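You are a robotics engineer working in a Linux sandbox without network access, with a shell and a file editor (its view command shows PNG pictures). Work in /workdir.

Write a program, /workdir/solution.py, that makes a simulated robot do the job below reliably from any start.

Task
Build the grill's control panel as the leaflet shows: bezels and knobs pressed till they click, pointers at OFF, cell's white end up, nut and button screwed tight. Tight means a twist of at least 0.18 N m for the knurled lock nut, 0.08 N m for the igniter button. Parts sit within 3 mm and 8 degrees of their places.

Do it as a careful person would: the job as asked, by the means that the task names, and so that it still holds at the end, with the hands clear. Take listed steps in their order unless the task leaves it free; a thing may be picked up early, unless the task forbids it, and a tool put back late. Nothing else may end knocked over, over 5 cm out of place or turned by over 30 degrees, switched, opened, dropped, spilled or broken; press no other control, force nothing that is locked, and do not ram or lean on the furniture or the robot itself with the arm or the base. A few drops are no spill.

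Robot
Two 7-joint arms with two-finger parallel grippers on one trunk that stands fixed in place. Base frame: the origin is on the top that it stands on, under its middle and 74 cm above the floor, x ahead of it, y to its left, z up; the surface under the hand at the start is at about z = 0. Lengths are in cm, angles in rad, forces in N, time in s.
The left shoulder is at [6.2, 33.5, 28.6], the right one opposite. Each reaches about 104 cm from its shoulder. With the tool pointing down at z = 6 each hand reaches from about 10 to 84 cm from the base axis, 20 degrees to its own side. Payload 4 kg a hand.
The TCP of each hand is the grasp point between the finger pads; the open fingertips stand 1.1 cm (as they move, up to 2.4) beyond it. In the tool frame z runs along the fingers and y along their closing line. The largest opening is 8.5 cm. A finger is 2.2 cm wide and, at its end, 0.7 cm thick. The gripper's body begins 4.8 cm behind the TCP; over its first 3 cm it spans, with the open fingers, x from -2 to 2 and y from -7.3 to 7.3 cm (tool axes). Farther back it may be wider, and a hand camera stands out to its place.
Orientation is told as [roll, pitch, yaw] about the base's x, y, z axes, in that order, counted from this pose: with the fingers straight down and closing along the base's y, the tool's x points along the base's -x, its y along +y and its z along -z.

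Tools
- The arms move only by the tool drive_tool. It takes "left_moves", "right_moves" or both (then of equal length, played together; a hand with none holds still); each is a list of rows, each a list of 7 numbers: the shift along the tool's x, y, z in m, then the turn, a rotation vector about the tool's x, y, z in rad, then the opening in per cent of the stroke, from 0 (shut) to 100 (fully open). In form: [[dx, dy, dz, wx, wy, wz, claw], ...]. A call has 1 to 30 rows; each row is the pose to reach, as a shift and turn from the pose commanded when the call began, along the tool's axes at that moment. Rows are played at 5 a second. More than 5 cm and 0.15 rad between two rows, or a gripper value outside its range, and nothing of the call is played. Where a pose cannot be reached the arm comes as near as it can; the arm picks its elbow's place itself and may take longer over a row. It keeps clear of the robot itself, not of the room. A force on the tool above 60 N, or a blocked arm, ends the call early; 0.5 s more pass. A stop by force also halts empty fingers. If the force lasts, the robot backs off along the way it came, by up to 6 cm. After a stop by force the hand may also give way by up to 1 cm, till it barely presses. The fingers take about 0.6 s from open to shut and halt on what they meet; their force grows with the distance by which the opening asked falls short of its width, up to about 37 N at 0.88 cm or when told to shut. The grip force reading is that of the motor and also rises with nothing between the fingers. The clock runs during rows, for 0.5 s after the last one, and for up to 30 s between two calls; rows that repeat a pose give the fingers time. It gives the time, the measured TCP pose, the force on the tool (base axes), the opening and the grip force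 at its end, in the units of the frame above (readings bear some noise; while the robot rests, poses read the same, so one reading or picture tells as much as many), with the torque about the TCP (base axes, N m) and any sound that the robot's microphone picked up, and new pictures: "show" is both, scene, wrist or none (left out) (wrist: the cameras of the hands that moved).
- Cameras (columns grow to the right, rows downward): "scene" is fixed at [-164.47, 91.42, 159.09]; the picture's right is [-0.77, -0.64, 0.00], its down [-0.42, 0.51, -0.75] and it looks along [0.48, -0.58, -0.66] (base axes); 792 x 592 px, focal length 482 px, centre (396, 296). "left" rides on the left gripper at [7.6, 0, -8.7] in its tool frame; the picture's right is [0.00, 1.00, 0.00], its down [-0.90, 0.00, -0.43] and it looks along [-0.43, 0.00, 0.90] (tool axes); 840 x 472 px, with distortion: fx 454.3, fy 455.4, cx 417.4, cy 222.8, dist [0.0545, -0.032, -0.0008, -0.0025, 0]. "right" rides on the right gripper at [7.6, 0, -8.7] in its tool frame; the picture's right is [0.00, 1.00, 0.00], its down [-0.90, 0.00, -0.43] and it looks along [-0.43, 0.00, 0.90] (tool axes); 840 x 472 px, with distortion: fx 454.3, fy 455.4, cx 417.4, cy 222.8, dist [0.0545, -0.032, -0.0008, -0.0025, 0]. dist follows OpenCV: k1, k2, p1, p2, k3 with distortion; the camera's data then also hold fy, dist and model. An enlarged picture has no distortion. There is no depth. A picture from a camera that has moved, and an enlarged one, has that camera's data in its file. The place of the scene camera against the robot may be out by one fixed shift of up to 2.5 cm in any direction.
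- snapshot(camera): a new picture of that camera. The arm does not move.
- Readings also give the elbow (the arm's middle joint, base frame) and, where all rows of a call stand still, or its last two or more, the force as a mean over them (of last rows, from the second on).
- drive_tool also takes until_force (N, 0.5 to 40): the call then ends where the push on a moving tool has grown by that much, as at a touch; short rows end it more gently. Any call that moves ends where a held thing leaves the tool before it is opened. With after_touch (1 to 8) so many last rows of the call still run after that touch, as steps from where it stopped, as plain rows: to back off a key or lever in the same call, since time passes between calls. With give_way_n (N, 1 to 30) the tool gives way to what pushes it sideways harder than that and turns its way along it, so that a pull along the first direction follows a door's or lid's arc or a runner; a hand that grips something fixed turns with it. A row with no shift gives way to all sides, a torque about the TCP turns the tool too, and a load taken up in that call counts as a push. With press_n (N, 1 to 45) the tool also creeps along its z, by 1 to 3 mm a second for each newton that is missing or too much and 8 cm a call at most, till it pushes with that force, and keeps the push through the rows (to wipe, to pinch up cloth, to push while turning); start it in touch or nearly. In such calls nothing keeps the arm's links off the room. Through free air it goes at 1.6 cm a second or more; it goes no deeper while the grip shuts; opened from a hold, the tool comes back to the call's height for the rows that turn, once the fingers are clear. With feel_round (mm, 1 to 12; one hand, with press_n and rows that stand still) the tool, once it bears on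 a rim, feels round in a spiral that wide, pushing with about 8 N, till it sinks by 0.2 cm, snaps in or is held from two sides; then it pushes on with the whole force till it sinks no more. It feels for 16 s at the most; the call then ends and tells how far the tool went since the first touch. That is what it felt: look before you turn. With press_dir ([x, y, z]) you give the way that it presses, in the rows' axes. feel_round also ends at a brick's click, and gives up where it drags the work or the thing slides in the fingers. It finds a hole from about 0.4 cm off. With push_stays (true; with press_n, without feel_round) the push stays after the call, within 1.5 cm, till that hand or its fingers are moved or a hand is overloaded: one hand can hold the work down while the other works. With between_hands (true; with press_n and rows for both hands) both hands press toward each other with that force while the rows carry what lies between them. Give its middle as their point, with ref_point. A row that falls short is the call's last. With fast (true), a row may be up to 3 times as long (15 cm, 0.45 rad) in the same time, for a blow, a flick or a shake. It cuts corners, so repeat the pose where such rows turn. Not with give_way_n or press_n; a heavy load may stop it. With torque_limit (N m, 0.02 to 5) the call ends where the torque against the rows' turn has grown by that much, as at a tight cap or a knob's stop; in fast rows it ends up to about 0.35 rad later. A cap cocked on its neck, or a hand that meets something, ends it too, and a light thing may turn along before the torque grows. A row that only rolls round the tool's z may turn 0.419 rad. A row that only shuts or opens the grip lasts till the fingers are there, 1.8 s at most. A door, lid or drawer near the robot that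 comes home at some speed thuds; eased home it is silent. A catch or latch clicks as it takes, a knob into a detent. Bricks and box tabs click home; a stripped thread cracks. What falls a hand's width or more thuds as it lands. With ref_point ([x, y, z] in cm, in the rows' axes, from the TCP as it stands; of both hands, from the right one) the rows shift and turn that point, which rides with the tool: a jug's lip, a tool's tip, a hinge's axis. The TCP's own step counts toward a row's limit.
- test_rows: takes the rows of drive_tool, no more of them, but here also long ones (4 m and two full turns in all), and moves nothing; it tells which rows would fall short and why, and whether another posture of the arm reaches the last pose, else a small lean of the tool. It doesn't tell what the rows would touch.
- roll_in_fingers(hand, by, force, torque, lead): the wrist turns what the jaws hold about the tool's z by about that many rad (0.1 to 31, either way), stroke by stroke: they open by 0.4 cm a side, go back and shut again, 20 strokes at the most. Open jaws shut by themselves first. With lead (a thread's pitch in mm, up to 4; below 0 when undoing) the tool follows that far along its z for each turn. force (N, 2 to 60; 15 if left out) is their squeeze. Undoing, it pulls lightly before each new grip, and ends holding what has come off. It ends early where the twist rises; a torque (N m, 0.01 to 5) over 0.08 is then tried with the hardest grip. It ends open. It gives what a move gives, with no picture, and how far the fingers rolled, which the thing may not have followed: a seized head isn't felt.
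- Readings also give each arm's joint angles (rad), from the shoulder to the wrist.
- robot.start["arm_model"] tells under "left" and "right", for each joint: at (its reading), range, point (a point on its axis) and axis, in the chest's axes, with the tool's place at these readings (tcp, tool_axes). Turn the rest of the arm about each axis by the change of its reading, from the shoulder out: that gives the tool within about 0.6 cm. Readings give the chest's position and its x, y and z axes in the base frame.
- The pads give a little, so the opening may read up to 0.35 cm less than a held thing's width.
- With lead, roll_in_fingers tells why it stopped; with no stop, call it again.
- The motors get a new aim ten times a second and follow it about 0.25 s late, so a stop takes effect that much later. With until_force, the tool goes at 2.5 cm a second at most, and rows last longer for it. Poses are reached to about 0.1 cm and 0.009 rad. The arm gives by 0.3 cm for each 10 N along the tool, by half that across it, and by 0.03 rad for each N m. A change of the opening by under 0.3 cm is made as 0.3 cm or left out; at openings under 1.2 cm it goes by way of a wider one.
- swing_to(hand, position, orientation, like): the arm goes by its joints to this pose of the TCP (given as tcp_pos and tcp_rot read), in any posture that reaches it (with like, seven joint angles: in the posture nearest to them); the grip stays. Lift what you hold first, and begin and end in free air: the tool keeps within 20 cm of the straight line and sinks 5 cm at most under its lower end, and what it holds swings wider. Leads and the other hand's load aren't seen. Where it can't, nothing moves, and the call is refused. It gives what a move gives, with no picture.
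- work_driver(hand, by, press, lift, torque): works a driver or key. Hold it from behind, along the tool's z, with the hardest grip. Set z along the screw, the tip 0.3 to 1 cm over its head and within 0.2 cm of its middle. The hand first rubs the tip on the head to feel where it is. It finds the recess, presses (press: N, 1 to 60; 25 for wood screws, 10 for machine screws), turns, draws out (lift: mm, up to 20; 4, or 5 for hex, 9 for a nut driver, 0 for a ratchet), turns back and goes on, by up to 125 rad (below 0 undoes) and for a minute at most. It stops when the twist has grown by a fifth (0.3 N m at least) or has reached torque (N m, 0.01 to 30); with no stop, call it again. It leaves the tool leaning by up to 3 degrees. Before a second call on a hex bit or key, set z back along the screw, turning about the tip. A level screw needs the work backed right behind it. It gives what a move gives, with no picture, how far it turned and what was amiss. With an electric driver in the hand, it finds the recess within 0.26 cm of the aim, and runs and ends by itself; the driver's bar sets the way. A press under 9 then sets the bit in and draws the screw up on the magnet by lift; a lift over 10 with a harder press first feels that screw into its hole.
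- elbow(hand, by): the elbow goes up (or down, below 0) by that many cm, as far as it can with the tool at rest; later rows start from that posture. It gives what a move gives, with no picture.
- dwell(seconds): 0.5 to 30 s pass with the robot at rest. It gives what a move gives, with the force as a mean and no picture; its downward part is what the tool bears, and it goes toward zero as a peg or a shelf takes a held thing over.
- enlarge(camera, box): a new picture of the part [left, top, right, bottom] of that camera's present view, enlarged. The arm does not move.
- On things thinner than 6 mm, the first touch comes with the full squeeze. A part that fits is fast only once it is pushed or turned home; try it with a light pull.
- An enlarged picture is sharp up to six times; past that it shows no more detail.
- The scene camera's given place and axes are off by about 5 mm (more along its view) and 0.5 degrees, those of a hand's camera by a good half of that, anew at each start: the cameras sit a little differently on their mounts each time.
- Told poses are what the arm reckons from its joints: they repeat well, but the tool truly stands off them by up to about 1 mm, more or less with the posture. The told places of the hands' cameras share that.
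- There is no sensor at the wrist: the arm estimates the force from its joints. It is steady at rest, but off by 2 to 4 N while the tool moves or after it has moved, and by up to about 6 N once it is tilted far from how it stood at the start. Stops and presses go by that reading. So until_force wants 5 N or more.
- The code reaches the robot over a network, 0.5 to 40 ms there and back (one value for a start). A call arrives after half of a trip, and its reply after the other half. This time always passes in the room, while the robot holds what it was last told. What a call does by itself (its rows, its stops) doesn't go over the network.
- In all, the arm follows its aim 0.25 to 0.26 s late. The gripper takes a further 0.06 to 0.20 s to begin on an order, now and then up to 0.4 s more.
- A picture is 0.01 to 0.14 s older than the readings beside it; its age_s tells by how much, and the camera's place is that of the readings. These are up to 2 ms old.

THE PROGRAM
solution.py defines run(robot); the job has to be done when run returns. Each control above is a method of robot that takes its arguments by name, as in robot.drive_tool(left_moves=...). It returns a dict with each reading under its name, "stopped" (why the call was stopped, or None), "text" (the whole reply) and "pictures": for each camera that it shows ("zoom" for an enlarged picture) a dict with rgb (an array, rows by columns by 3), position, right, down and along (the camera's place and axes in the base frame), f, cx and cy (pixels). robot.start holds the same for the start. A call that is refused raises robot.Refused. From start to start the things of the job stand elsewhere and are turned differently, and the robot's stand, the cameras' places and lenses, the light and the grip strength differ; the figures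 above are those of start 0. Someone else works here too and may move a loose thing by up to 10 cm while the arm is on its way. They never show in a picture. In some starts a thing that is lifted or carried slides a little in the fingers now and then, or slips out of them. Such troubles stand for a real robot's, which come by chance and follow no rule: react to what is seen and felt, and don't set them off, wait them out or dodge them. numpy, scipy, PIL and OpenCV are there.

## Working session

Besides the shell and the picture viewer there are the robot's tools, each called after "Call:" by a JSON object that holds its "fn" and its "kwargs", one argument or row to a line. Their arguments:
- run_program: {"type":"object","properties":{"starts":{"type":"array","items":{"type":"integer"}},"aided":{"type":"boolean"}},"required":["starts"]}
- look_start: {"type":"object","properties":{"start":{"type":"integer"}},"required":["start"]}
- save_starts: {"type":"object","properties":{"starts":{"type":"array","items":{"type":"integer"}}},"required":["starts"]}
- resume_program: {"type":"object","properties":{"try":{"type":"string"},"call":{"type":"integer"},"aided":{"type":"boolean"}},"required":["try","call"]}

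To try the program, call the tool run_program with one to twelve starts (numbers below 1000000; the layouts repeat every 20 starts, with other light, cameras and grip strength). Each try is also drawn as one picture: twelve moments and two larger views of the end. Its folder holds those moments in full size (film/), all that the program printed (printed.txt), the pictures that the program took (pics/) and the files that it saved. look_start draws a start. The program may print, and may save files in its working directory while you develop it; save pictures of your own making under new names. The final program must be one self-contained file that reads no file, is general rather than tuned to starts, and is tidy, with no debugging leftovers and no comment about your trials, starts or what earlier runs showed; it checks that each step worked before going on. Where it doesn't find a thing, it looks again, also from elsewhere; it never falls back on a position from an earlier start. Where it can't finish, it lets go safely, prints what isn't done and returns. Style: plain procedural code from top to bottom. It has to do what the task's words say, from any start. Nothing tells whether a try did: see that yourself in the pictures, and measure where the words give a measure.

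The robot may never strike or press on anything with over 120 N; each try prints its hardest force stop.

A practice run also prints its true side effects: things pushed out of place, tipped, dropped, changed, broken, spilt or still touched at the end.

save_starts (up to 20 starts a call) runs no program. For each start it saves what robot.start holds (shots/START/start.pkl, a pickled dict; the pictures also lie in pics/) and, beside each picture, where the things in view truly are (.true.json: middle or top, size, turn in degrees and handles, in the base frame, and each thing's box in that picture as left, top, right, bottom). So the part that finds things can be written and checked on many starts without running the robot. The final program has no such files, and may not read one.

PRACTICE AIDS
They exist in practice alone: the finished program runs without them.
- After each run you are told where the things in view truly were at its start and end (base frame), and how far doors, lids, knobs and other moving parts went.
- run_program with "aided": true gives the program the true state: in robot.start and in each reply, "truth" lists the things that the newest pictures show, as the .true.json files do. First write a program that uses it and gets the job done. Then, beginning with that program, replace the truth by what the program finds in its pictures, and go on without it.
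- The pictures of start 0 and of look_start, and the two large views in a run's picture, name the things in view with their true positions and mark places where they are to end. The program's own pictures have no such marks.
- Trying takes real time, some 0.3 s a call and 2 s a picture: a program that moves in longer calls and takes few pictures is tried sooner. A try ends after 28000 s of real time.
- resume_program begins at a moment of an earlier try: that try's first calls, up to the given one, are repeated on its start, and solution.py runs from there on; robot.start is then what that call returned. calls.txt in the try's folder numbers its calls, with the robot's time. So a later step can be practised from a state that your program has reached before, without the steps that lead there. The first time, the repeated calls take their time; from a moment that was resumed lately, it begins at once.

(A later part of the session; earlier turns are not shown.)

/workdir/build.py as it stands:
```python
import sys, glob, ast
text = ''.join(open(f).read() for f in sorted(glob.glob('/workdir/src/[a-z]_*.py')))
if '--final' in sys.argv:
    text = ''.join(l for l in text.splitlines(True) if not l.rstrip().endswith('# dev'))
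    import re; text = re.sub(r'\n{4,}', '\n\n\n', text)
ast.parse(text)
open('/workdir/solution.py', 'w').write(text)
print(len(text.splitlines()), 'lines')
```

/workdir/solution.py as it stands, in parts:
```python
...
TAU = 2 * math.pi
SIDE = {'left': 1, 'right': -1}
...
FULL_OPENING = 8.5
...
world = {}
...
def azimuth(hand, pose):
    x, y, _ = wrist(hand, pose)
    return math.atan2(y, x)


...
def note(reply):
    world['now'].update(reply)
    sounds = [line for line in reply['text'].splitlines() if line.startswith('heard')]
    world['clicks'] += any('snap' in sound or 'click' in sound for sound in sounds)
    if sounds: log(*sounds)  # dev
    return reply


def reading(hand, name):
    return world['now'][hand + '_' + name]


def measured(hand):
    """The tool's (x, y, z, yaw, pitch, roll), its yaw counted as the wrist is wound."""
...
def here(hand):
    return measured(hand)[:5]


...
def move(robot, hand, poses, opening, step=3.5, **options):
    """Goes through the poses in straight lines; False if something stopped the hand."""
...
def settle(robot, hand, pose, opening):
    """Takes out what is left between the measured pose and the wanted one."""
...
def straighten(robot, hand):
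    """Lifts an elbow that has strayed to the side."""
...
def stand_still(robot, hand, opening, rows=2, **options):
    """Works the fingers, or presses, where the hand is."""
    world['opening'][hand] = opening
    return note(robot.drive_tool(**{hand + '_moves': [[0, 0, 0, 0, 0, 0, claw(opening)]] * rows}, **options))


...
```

```bash
cd /workdir && for s in 73 74 75 76 77 79; do grep -a -A9 "choose nut" runs/029_start$s/log.txt | grep -aE "choose nut|lowered|rolled" | cut -c1-190; done; tail -22 runs/029_start78/calls.txt; ls runs/029_start78/film; grep -a -B1 -A8 "choose module" runs/029_start78/log.txt | tail -12 | cut -c1-150
```

```text
[473] choose nut (0, 0) left at [57.531, 34.092, 0.0, 0.0] yaw 4.712 pitch 0 w 3.35 cost 3.038  end [27.152, 3.933, 8.906, 3.669, 0.0]
[497]   lowered [0.008, 0.095, 0.503, -0.007, 0.001] [-0.2, -1.3, 1.1]
[570]   rolled 17.977 None [27.02, 3.95, 8.79, -1.749, -0.007]
[593]   rolled 0.733 the twist at the wrist rose to the torque asked for [27.09, 3.93, 8.84, 1.403, 0.002]
[493] choose nut (0, 0) left at [33.243, 32.889, 0.0, 0.0] yaw 1.309 pitch 0 w 3.35 cost 2.993  end [17.16, -15.997, 8.906, -0.004, 0.0]
[517]   lowered [0.034, 0.023, 0.614, 0.001, 0.003] [1.4, 0.0, 1.4]
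[585]   rolled 14.312 None [17.16, -15.99, 9.14, -1.749, -0.002]
[623]   rolled 4.712 the twist at the wrist rose to the torque asked for [17.18, -16.0, 9.04, 0.805, -0.005]
[956] choose nut (0, 0) left at [57.112, 26.931, 0.0, 0.0] yaw 2.88 pitch 0 w 3.35 cost 1.872  end [27.105, -10.975, 8.906, 1.832, 0.0]
[981]   lowered [0.033, -0.007, 0.61, 0.0, -0.007] [-0.6, 0.6, -0.6]
[1049]   rolled 16.057 None [27.15, -11.03, 9.2, -1.651, -0.012]
[1076]   rolled 2.356 the twist at the wrist rose to the torque asked for [27.16, -10.99, 9.17, -0.451, 0.006]
[634] choose nut (0, 0) left at [58.832, 16.386, 0.0, 0.0] yaw 4.712 pitch 0 w 3.35 cost 7.384  end [27.18, -6.024, 8.906, 3.929, 0.0]
[656] choose nut (0, 0) left at [58.825, 16.36, 0.0, 0.0] yaw 1.833 pitch 0.75 w 3.35 cost 11.804 relay end [52.528, 22.818, 2.715, 2.094, 0.75]
[682] choose nut (0, 0) left at [52.992, 22.013, 0.0, 0.257] yaw 1.042 pitch 0 w 3.35 cost 4.443  end [27.18, -6.024, 8.906, 0.263, 0.0]
[707]   lowered [-0.0, -0.003, 0.602, 0.002, -0.002] [-1.2, -0.5, 1.4]
[776]   rolled 14.486 None [27.17, -5.95, 9.05, -1.668, -0.003]
[814]   rolled 4.259 the twist at the wrist rose to the torque asked for [27.16, -5.93, 8.92, 1.068, 0.005]
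[622] choose nut (0, 0) left at [50.594, 35.281, 0.0, 0.0] yaw 3.927 pitch 0 w 3.35 cost 1.458  end [22.117, 4.039, 8.906, 2.881, 0.0]
[647]   lowered [0.002, 0.054, 2.076, -0.005, -0.003] [-1.0, 1.7, 1.0]
[725]   rolled 17.279 None [22.14, 4.13, 8.82, -1.836, 0.0]
[750]   rolled 1.658 the twist at the wrist rose to the torque asked for [22.1, 4.05, 8.75, 0.581, -0.009]
[902] choose nut (0, 0) left at [48.631, 39.762, 0.0, 0.0] yaw 3.927 pitch 0 w 3.35 cost 1.463  end [27.185, -0.956, 8.906, 2.883, 0.0]
[929]   lowered [0.078, -0.024, 0.616, 0.0, -0.002] [-1.4, 0.1, -1.3]
[1000]   rolled 17.104 None [27.3, -0.97, 9.02, -1.658, -0.014]
[1026]   rolled 1.658 the twist at the wrist rose to the torque asked for [27.27, -0.95, 8.92, 0.66, -0.002]
1027 2645.8 s test_rows
1028 2649.1 s drive_tool
1029 2649.1 s snapshot
1030 2649.9 s drive_tool
1031 2651.8 s drive_tool
1032 2652.6 s drive_tool
1033 2653.3 s drive_tool
1034 2654.0 s drive_tool
1035 2656.8 s drive_tool
1036 2657.9 s drive_tool
1037 2658.6 s drive_tool
1038 2659.3 s drive_tool
1039 2660.1 s drive_tool
1040 2661.2 s drive_tool
1041 2662.9 s drive_tool
1042 2723.9 s roll_in_fingers
1043 2783.6 s roll_in_fingers
1044 2833.1 s roll_in_fingers
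1045 2834.4 s drive_tool
1046 2835.6 s drive_tool
1047 2837.0 s drive_tool
1048 2844.8 s swing_to
00_0s.png
01_71s.png
02_126s.png
03_232s.png
04_363s.png
05_570s.png
06_995s.png
07_1257s.png
08_1577s.png
09_1944s.png
10_2396s.png
11_2845s.png
[2460]    posture left [18.44, 59.52, 12.94, 3.419, 1.082] [-2.932, 1.271, -1.15, 2.519, 0.222, 0.154, 1.588]
[2460]   held [-0.088, -0.012, -0.005] -0.0 0.0 [0.757, 0.767]
[2467]   put down [-0.005, -0.017, -0.102, -0.009, 0.0]
[2482] choose module (0, 0) left at [20.127, 60.034, 0.0, 6.555] yaw 11.268 pitch 0 w 2.8 cost 2.452  end [27.081, -26.005, 6.237, 1.569, 0.0]
[2490]   sight module [20.07, 59.987, 0.0, 0.269] [0.987, 0.803] 
[2498]   grip 2.81 36.1 [-0.02, 0.073, -0.007, -0.001, 0.002] [0.9, 1.9, 0.9]
[2511]   held [-0.031, -0.007, -0.002] 0.0 -0.0 [0.753, 0.759]
[2519]   lowered [-0.005, -0.039, 0.002, 0.002, 0.004] [1.4, 2.5, 4.0]
[2521]   seated module 0.823 [-0.028, -0.061, 0.0, -6.278] 
[2536] choose panel (0, 0) right at [41.544, -27.708, 0.0, 0.005] yaw 1.576 pitch 0 w 0.3 cost 0.474  end [35.464, -25.978, 9.05, 1.57, 0.0]
[2544]   sight panel [41.631, -27.736, -0.0, 0.006] [1.0, 0.583] 
[2562]   grip 0.29 31.8 [-0.051, 0.047, 0.01, -0.005, 0.002] [-1.8, 0.7, -0.7]
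```

View /workdir/runs/029_start78/film.png

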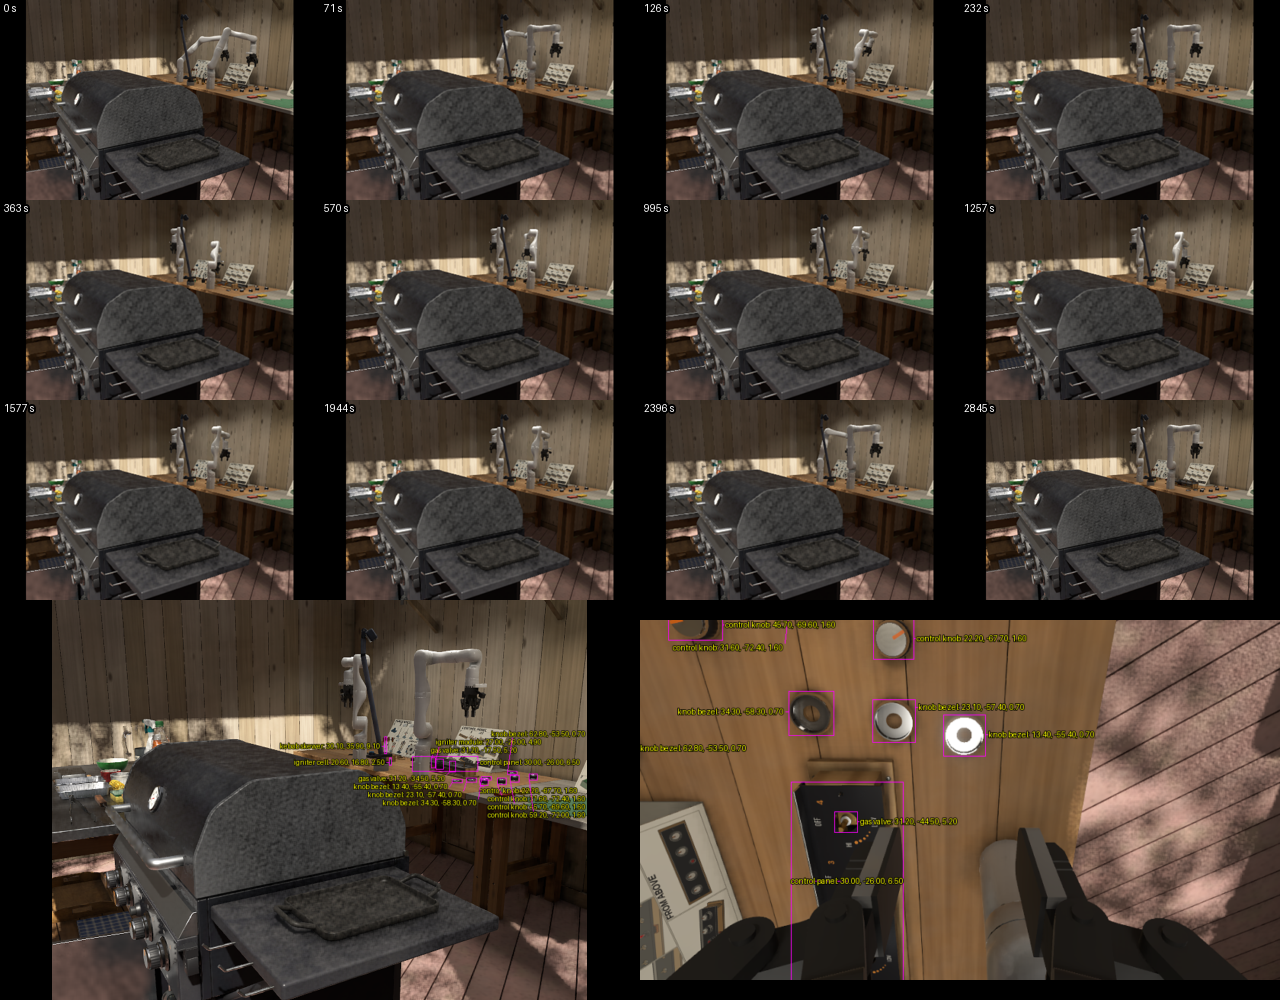

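```bash
cd /workdir && python3 build.py && cat >> solution.py <<'E'

def run(robot):
    world.update(now={}, clicks=0, wood={}, jig={}, working=None, things=[], posts=np.zeros((0, 4)), false=[], tried=[], lost={},
                 mount={hand: np.zeros(6) for hand in SIDE}, opening={hand: FULL_OPENING for hand in SIDE})
    note(robot.start)
    world['shoulders'] = {'left': np.array([6.2, 33.5, 28.6]), 'right': np.array([6.2, -33.5, 28.6])}
    print(here('right').round(2), reading('right', 'joint angles'), reading('right', 'elbow'))
    for _ in range(3):
        r = note(robot.roll_in_fingers(hand='right', by=20, lead=2, torque=0.26))
        print(r['text'][:330].replace('\n', ' | '))
        print('  ', r['clock'], r['fingers rolled'], measured('right').round(3), reading('right', 'joint angles'), reading('right', 'elbow'), reading('right', 'wrist_force'), reading('right', 'opening'))
        r = note(robot.snapshot(camera='right'))
        print('  ', [(t['centre'], t['yaw'], t['tilt']) for t in r.get('truth', []) if 'nut' in t['name']])
E
```

```text
1671 lines
```

Call:
{"fn": "resume_program", "kwargs": {
  "try": "029_start78",
  "call": 1041,
  "aided": true
}}

```text
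start 78: the program ran to its end; ended at 2719 s after 6 calls; force stops 0; side effects: cp nut is still touched; picture: runs/030_start78/film.png
truly, at the start (base frame, cm): control panel middle [44.4, -27.7, 1.7], turned -90.0 degrees; gas valve middle [15.9, -5.2, 3.2], turned -8.0 degrees; gas valve middle [46.3, 0.8, 3.2], turned -159.0 degrees; gas valve middle [15.5, 3.6, 3.2], turned -65.0 degrees; gas valve middle [67.8, 9.9, 3.2], turned -98.0 degrees; igniter module middle [27.3, 6.9, 3.7], turned 7.0 degrees; igniter cell middle [20.6, 16.8, 2.5], turned 37.0 degrees; knob bezel middle [13.4, -55.4, 0.7], turned 5.0 degrees; control knob middle [22.2, -67.7, 1.6], turned 121.0 degrees; knob bezel middle [23.1, -57.4, 0.7], turned -69.0 degrees; control knob middle [31.6, -72.4, 1.6], turned 47.0 degrees; knob bezel middle [34.3, -58.3, 0.7], turned -14.0 degrees; control knob middle [45.7, -69.6, 1.6], turned -80.0 degrees; knob bezel middle [62.8, -53.5, 0.7], turned -61.0 degrees; control knob middle [59.2, -72.0, 1.6], turned -36.0 degrees; igniter button middle [45.2, 22.2, 1.3], turned -55.0 degrees
truly, at the end (base frame, cm): control panel middle [30.0, -26.0, 6.5], turned -90.0 degrees; gas valve middle [31.2, -17.5, 5.2], turned -90.0 degrees; gas valve middle [31.2, -7.5, 5.2], turned -90.0 degrees; gas valve middle [31.2, -34.5, 5.2], turned -90.0 degrees; gas valve middle [31.2, -44.5, 5.2], turned -90.0 degrees; igniter module middle [27.2, -26.0, 4.9], turned -90.0 degrees; igniter cell middle [20.6, 16.8, 2.5], turned 37.0 degrees; knob bezel middle [13.4, -55.4, 0.7], turned 5.0 degrees; control knob middle [22.2, -67.7, 1.6], turned 121.0 degrees; knob bezel middle [23.1, -57.4, 0.7], turned -69.0 degrees; control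 knob middle [31.6, -72.4, 1.6], turned 47.0 degrees; knob bezel middle [34.3, -58.3, 0.7], turned -14.0 degrees; control knob middle [45.7, -69.6, 1.6], turned -80.0 degrees; knob bezel middle [62.8, -53.5, 0.7], turned -61.0 degrees; control knob middle [59.2, -72.0, 1.6], turned -36.0 degrees; knurled lock nut middle [27.2, -26.0, 7.2], turned -171.0 degrees
[ 27.26 -25.97   9.5    3.92   0.  ] [0.464, 0.241, 0.175, 2.505, -0.099, 0.398, 0.571] [15.3, -28.9, 69.39]
clock: 2714.5 | left_tcp_pos: [13.99, 62.0, 39.98] | left_tcp_rot: [0.0, 0.004, -1.572] | left_wrist_force: [1.1, 2.0, -0.1] | left_wrist_torque: [0.05, 0.37, -0.01] | left_opening: 3.67 | left_grip_force: 0.0 | left_joint angles: [-1.049, -0.042, 0.243, 1.602, 0.012, 1.578, -0.278] | left_elbow: [4.68, 31.91, 70.61] | right_tcp_pos: [27.14, -25.
   2714.5 4.992 [ 2.714e+01 -2.596e+01  9.470e+00 -1.576e+00  0.000e+00  1.100e-02] [1.021, 1.618, 2.417, 2.532, -0.857, 2.056, -3.044] [29.4, 1.98, 26.23] [-1.0, 2.2, 1.4] 3.37
   [([27.2, -26.0, 7.2], -171.0, 0)]
clock: 2716.6 | left_tcp_pos: [13.99, 62.0, 39.98] | left_tcp_rot: [0.0, 0.004, -1.572] | left_wrist_force: [1.1, 2.0, -0.1] | left_mean force: [1.11, 1.95, -0.09] | left_wrist_torque: [0.06, 0.38, -0.01] | left_opening: 3.67 | left_grip_force: 0.0 | left_joint angles: [-1.049, -0.042, 0.243, 1.602, 0.012, 1.578, -0.278] | left_elbow: [4.68, 31.9
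   2716.6 0.0 [ 2.714e+01 -2.597e+01  9.470e+00 -1.576e+00  0.000e+00  1.100e-02] [1.025, 1.613, 2.412, 2.534, -0.86, 2.051, -3.049] [29.17, 2.01, 26.39] [-0.9, 2.3, 1.2] 3.37
   [([27.2, -26.0, 7.2], -171.0, 0)]
clock: 2718.7 | left_tcp_pos: [13.99, 62.0, 39.98] | left_tcp_rot: [0.0, 0.004, -1.572] | left_wrist_force: [1.1, 1.9, -0.1] | left_mean force: [1.12, 1.92, -0.09] | left_wrist_torque: [0.08, 0.37, -0.01] | left_opening: 3.67 | left_grip_force: 0.1 | left_joint angles: [-1.049, -0.042, 0.243, 1.602, 0.012, 1.578, -0.278] | left_elbow: [4.68, 31.9
   2718.7 0.0 [ 2.714e+01 -2.597e+01  9.470e+00 -1.576e+00  0.000e+00  1.100e-02] [1.025, 1.613, 2.412, 2.534, -0.86, 2.051, -3.049] [29.17, 2.01, 26.39] [-0.9, 2.2, 1.2] 3.37
   [([27.2, -26.0, 7.2], -171.0, 0)]
```

```bash
cd /workdir && python3 build.py && cat >> solution.py <<'E'

def run(robot):
    world.update(now={}, clicks=0, wood={}, jig={}, working=None, things=[], posts=np.zeros((0, 4)), false=[], tried=[], lost={},
                 mount={hand: np.zeros(6) for hand in SIDE}, opening={hand: FULL_OPENING for hand in SIDE})
    note(robot.start)
    world['shoulders'] = {'left': np.array([6.2, 33.5, 28.6]), 'right': np.array([6.2, -33.5, 28.6])}
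    hand, rolled, z0 = 'right', 0, here('right')[2]
    for k in range(14):
        if k:
            pose = np.array([27.2, -25.98, max(8.906, z0 - 0.2 * rolled / TAU), 0, 0])
            pose[3] = azimuth(hand, pose) + math.pi + 1.1
            stand_still(robot, hand, 4.25)
            move(robot, hand, [pose], 4.25); settle(robot, hand, pose, 4.25); straighten(robot, hand)
        r = note(robot.roll_in_fingers(hand=hand, by=2.2, lead=2, torque=0.26))
        rolled += r['fingers rolled']
        s = note(robot.snapshot(camera='right'))
        print(round(r['clock']), r['fingers rolled'], r['stopped'], measured(hand).round(2).tolist(), reading(hand, 'joint angles')[2], r['right_opening'], r['right_wrist_torque'][2], [(t['centre'], t['yaw']) for t in s.get('truth', []) if 'nut' in t['name']])
        if r['stopped']: break
    print([l for l in r['text'].splitlines() if not l.startswith(('left', 'right'))])
E
```

```text
1671 lines
```

Call:
{"fn": "resume_program", "kwargs": {
  "try": "029_start78",
  "call": 1041,
  "aided": true
}}

```text
start 78: the program ran to its end; ended at 2805 s after 58 calls; force stops 0; side effects: none; picture: runs/031_start78/film.png
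truly, at the start (base frame, cm): control panel middle [44.4, -27.7, 1.7], turned -90.0 degrees; gas valve middle [15.9, -5.2, 3.2], turned -8.0 degrees; gas valve middle [46.3, 0.8, 3.2], turned -159.0 degrees; gas valve middle [15.5, 3.6, 3.2], turned -65.0 degrees; gas valve middle [67.8, 9.9, 3.2], turned -98.0 degrees; igniter module middle [27.3, 6.9, 3.7], turned 7.0 degrees; igniter cell middle [20.6, 16.8, 2.5], turned 37.0 degrees; knob bezel middle [13.4, -55.4, 0.7], turned 5.0 degrees; control knob middle [22.2, -67.7, 1.6], turned 121.0 degrees; knob bezel middle [23.1, -57.4, 0.7], turned -69.0 degrees; control knob middle [31.6, -72.4, 1.6], turned 47.0 degrees; knob bezel middle [34.3, -58.3, 0.7], turned -14.0 degrees; control knob middle [45.7, -69.6, 1.6], turned -80.0 degrees; knob bezel middle [62.8, -53.5, 0.7], turned -61.0 degrees; control knob middle [59.2, -72.0, 1.6], turned -36.0 degrees; igniter button middle [45.2, 22.2, 1.3], turned -55.0 degrees
truly, at the end (base frame, cm): control panel middle [30.0, -26.0, 6.5], turned -90.0 degrees; gas valve middle [31.2, -17.5, 5.2], turned -90.0 degrees; gas valve middle [31.2, -34.5, 5.2], turned -90.0 degrees; igniter module middle [27.1, -26.0, 4.9], turned -91.0 degrees; igniter cell middle [20.6, 16.8, 2.5], turned 37.0 degrees; knob bezel middle [13.4, -55.4, 0.7], turned 5.0 degrees; control knob middle [22.2, -67.7, 1.6], turned 121.0 degrees; knob bezel middle [23.1, -57.4, 0.7], turned -69.0 degrees; control knob middle [31.6, -72.4, 1.6], turned 47.0 degrees; knob bezel middle [34.3, -58.3, 0.7], turned -14.0 degrees; control knob middle [45.7, -69.6, 1.6], turned -80.0 degrees; knob bezel middle [62.8, -53.5, 0.7], turned -61.0 degrees; control knob middle [59.2, -72.0, 1.6],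 turned -36.0 degrees; knurled lock nut middle [27.1, -26.0, 6.8], turned 102.0 degrees; igniter button middle [45.2, 22.2, 1.3], turned -55.0 degrees; leaflet middle [63.0, -23.3, 13.3], turned -90.0 degrees
2670 2.199 None [27.17, -26.11, 9.51, 1.72, 0.0, 0.0] 0.593 4.84 0.16 [([27.1, -26.0, 7.3], -11.0)]
2688 2.199 None [27.19, -25.94, 9.38, 2.38, 0.0, 0.0] 0.279 5.08 0.15 [([27.1, -26.0, 7.3], -138.0)]
2703 2.199 None [27.08, -25.97, 9.29, 2.38, 0.0, -0.0] 0.264 4.88 0.16 [([27.1, -26.0, 7.2], 98.0)]
2719 2.199 None [27.15, -26.02, 9.22, 2.39, 0.0, -0.0] 0.25 5.08 0.23 [([27.1, -26.0, 7.1], -28.0)]
2735 2.199 None [27.15, -25.98, 9.18, 2.38, -0.0, 0.0] 0.237 4.84 0.06 [([27.1, -26.0, 7.0], -153.0)]
2751 2.199 None [27.13, -26.05, 9.07, 2.39, 0.0, -0.01] 0.232 5.08 0.08 [([27.1, -26.0, 7.0], 82.0)]
2767 2.199 None [27.17, -26.0, 9.02, 2.39, -0.0, 0.0] 0.227 4.84 0.04 [([27.1, -26.0, 6.9], -44.0)]
2783 2.199 None [27.18, -25.88, 8.93, 2.38, -0.0, 0.0] 0.223 5.08 0.05 [([27.1, -26.0, 6.8], -170.0)]
2805 1.204 the twist at the wrist rose to the torque asked for [27.1, -25.98, 8.94, 3.05, 0.0, 0.0] 0.033 4.84 -0.07 [([27.1, -26.0, 6.8], 102.0)]
['clock: 2804.8', 'chest position: [0.01, -0.01, 28.59]', 'chest axes: [[1.0, 0.0, 0.0], [0.0, 1.0, 0.0], [0.0, 0.0, 1.0]]', 'fingers rolled: 1.204', 'strokes: 3', 'stopped: the twist at the wrist rose to the torque asked for']
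```

```bash
cd /workdir; ls; wc -l src/*.py; tail -n 80 solution.py
```

```text
bak
build.py
dev
lay.py
pics
runs
shots
solution.py
src
start0
   44 src/a_head.py
  185 src/b_motion.py
  170 src/c_parts.py
  333 src/d_vision.py
  140 src/e_room.py
  313 src/f_survey.py
  486 src/g_work.py
 1671 total
        move(robot, hand, [raised(here(hand), 3), raised(here(hand), HOVER)], 0, step=1.5)
        return False
    fast = not fastened or (screw_tight(robot, hand, held, place) if kind in TIGHT else click_home(robot, hand, held, clicks))
    let_go(robot, hand, max(load['width'], reading(hand, 'opening') - 0.9))
    if not fast:
        raise Unfinished('a ' + kind + ' is in its seat but not fast')
    thing['place'], thing['built'] = place, seen_seated(robot, hand, thing, place)
    if fastened and not thing['built']:
        print('A', kind, 'is fast, but the pictures do not confirm how it sits.')
        thing['built'] = True
    return thing['built']


def fill(robot, kind, seat):
    """Builds one part of this kind into this seat."""
    searches = 0
    for _ in range(12):
        if not loose(kind):
            if searches == 2:
                break
            searches += 1
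            look_again(robot, kind)
        plan = choose(robot, kind, seat)
        if plan is None:
            log('  NO PLAN', [t['place'].round(1).tolist() for t in loose(kind)])  # dev
            world['false'] = [(kind, thing['place'][:2]) for thing in loose(kind)]
            for thing in loose(kind):
                forget(thing)
            continue
        thing, hand, load = plan['thing'], plan['hand'], take(robot, plan)
        if load and plan['relay']:
            thing['relays'] += 1
            set_aside(robot, hand, load, plan['end'])
        elif load and build_in(robot, hand, load, seat, plan['end']):
            return
        elif load:
            thing['failures'] += 1
            world['false'].append((None, load['taken'][:2]))
            set_aside(robot, hand, load, load['taken'] if thing['failures'] == 1 else None)
    raise Unfinished('no ' + kind + ' could be found and built in')


def run(robot):
    world.update(now={}, clicks=0, wood={}, jig={}, working=None, things=[], posts=np.zeros((0, 4)), false=[], tried=[], lost={},
                 mount={hand: np.zeros(6) for hand in SIDE}, opening={hand: FULL_OPENING for hand in SIDE})
    note(robot.start)
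    world['shoulders'] = {hand: np.array(robot.start['arm_model'][hand]['point'][0]) * [1, 1, 0] + robot.start['chest position']
                          for hand in SIDE}
    steps = [(kind, seat) for kind, part in PARTS.items() for seat in part['seats']]
    try:
        survey(robot)
        while steps:
            fill(robot, *steps[0])
            steps.pop(0)
    except (Unfinished, robot.Refused) as why:
        print('Stopped:', why)
        print('Not done:', ', '.join(kind for kind, _ in steps))
    except Exception: import traceback; log(traceback.format_exc()); print('CRASH')  # dev
    if world['working']:
        park(robot, world['working'])
    log('END', len(steps), 'left')  # dev

def run(robot):
    world.update(now={}, clicks=0, wood={}, jig={}, working=None, things=[], posts=np.zeros((0, 4)), false=[], tried=[], lost={},
                 mount={hand: np.zeros(6) for hand in SIDE}, opening={hand: FULL_OPENING for hand in SIDE})
    note(robot.start)
    world['shoulders'] = {'left': np.array([6.2, 33.5, 28.6]), 'right': np.array([6.2, -33.5, 28.6])}
    hand, rolled, z0 = 'right', 0, here('right')[2]
    for k in range(14):
        if k:
            pose = np.array([27.2, -25.98, max(8.906, z0 - 0.2 * rolled / TAU), 0, 0])
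            pose[3] = azimuth(hand, pose) + math.pi + 1.1
            stand_still(robot, hand, 4.25)
            move(robot, hand, [pose], 4.25); settle(robot, hand, pose, 4.25); straighten(robot, hand)
        r = note(robot.roll_in_fingers(hand=hand, by=2.2, lead=2, torque=0.26))
        rolled += r['fingers rolled']
        s = note(robot.snapshot(camera='right'))
        print(round(r['clock']), r['fingers rolled'], r['stopped'], measured(hand).round(2).tolist(), reading(hand, 'joint angles')[2], r['right_opening'], r['right_wrist_torque'][2], [(t['centre'], t['yaw']) for t in s.get('truth', []) if 'nut' in t['name']])
        if r['stopped']: break
    print([l for l in r['text'].splitlines() if not l.startswith(('left', 'right'))])
```

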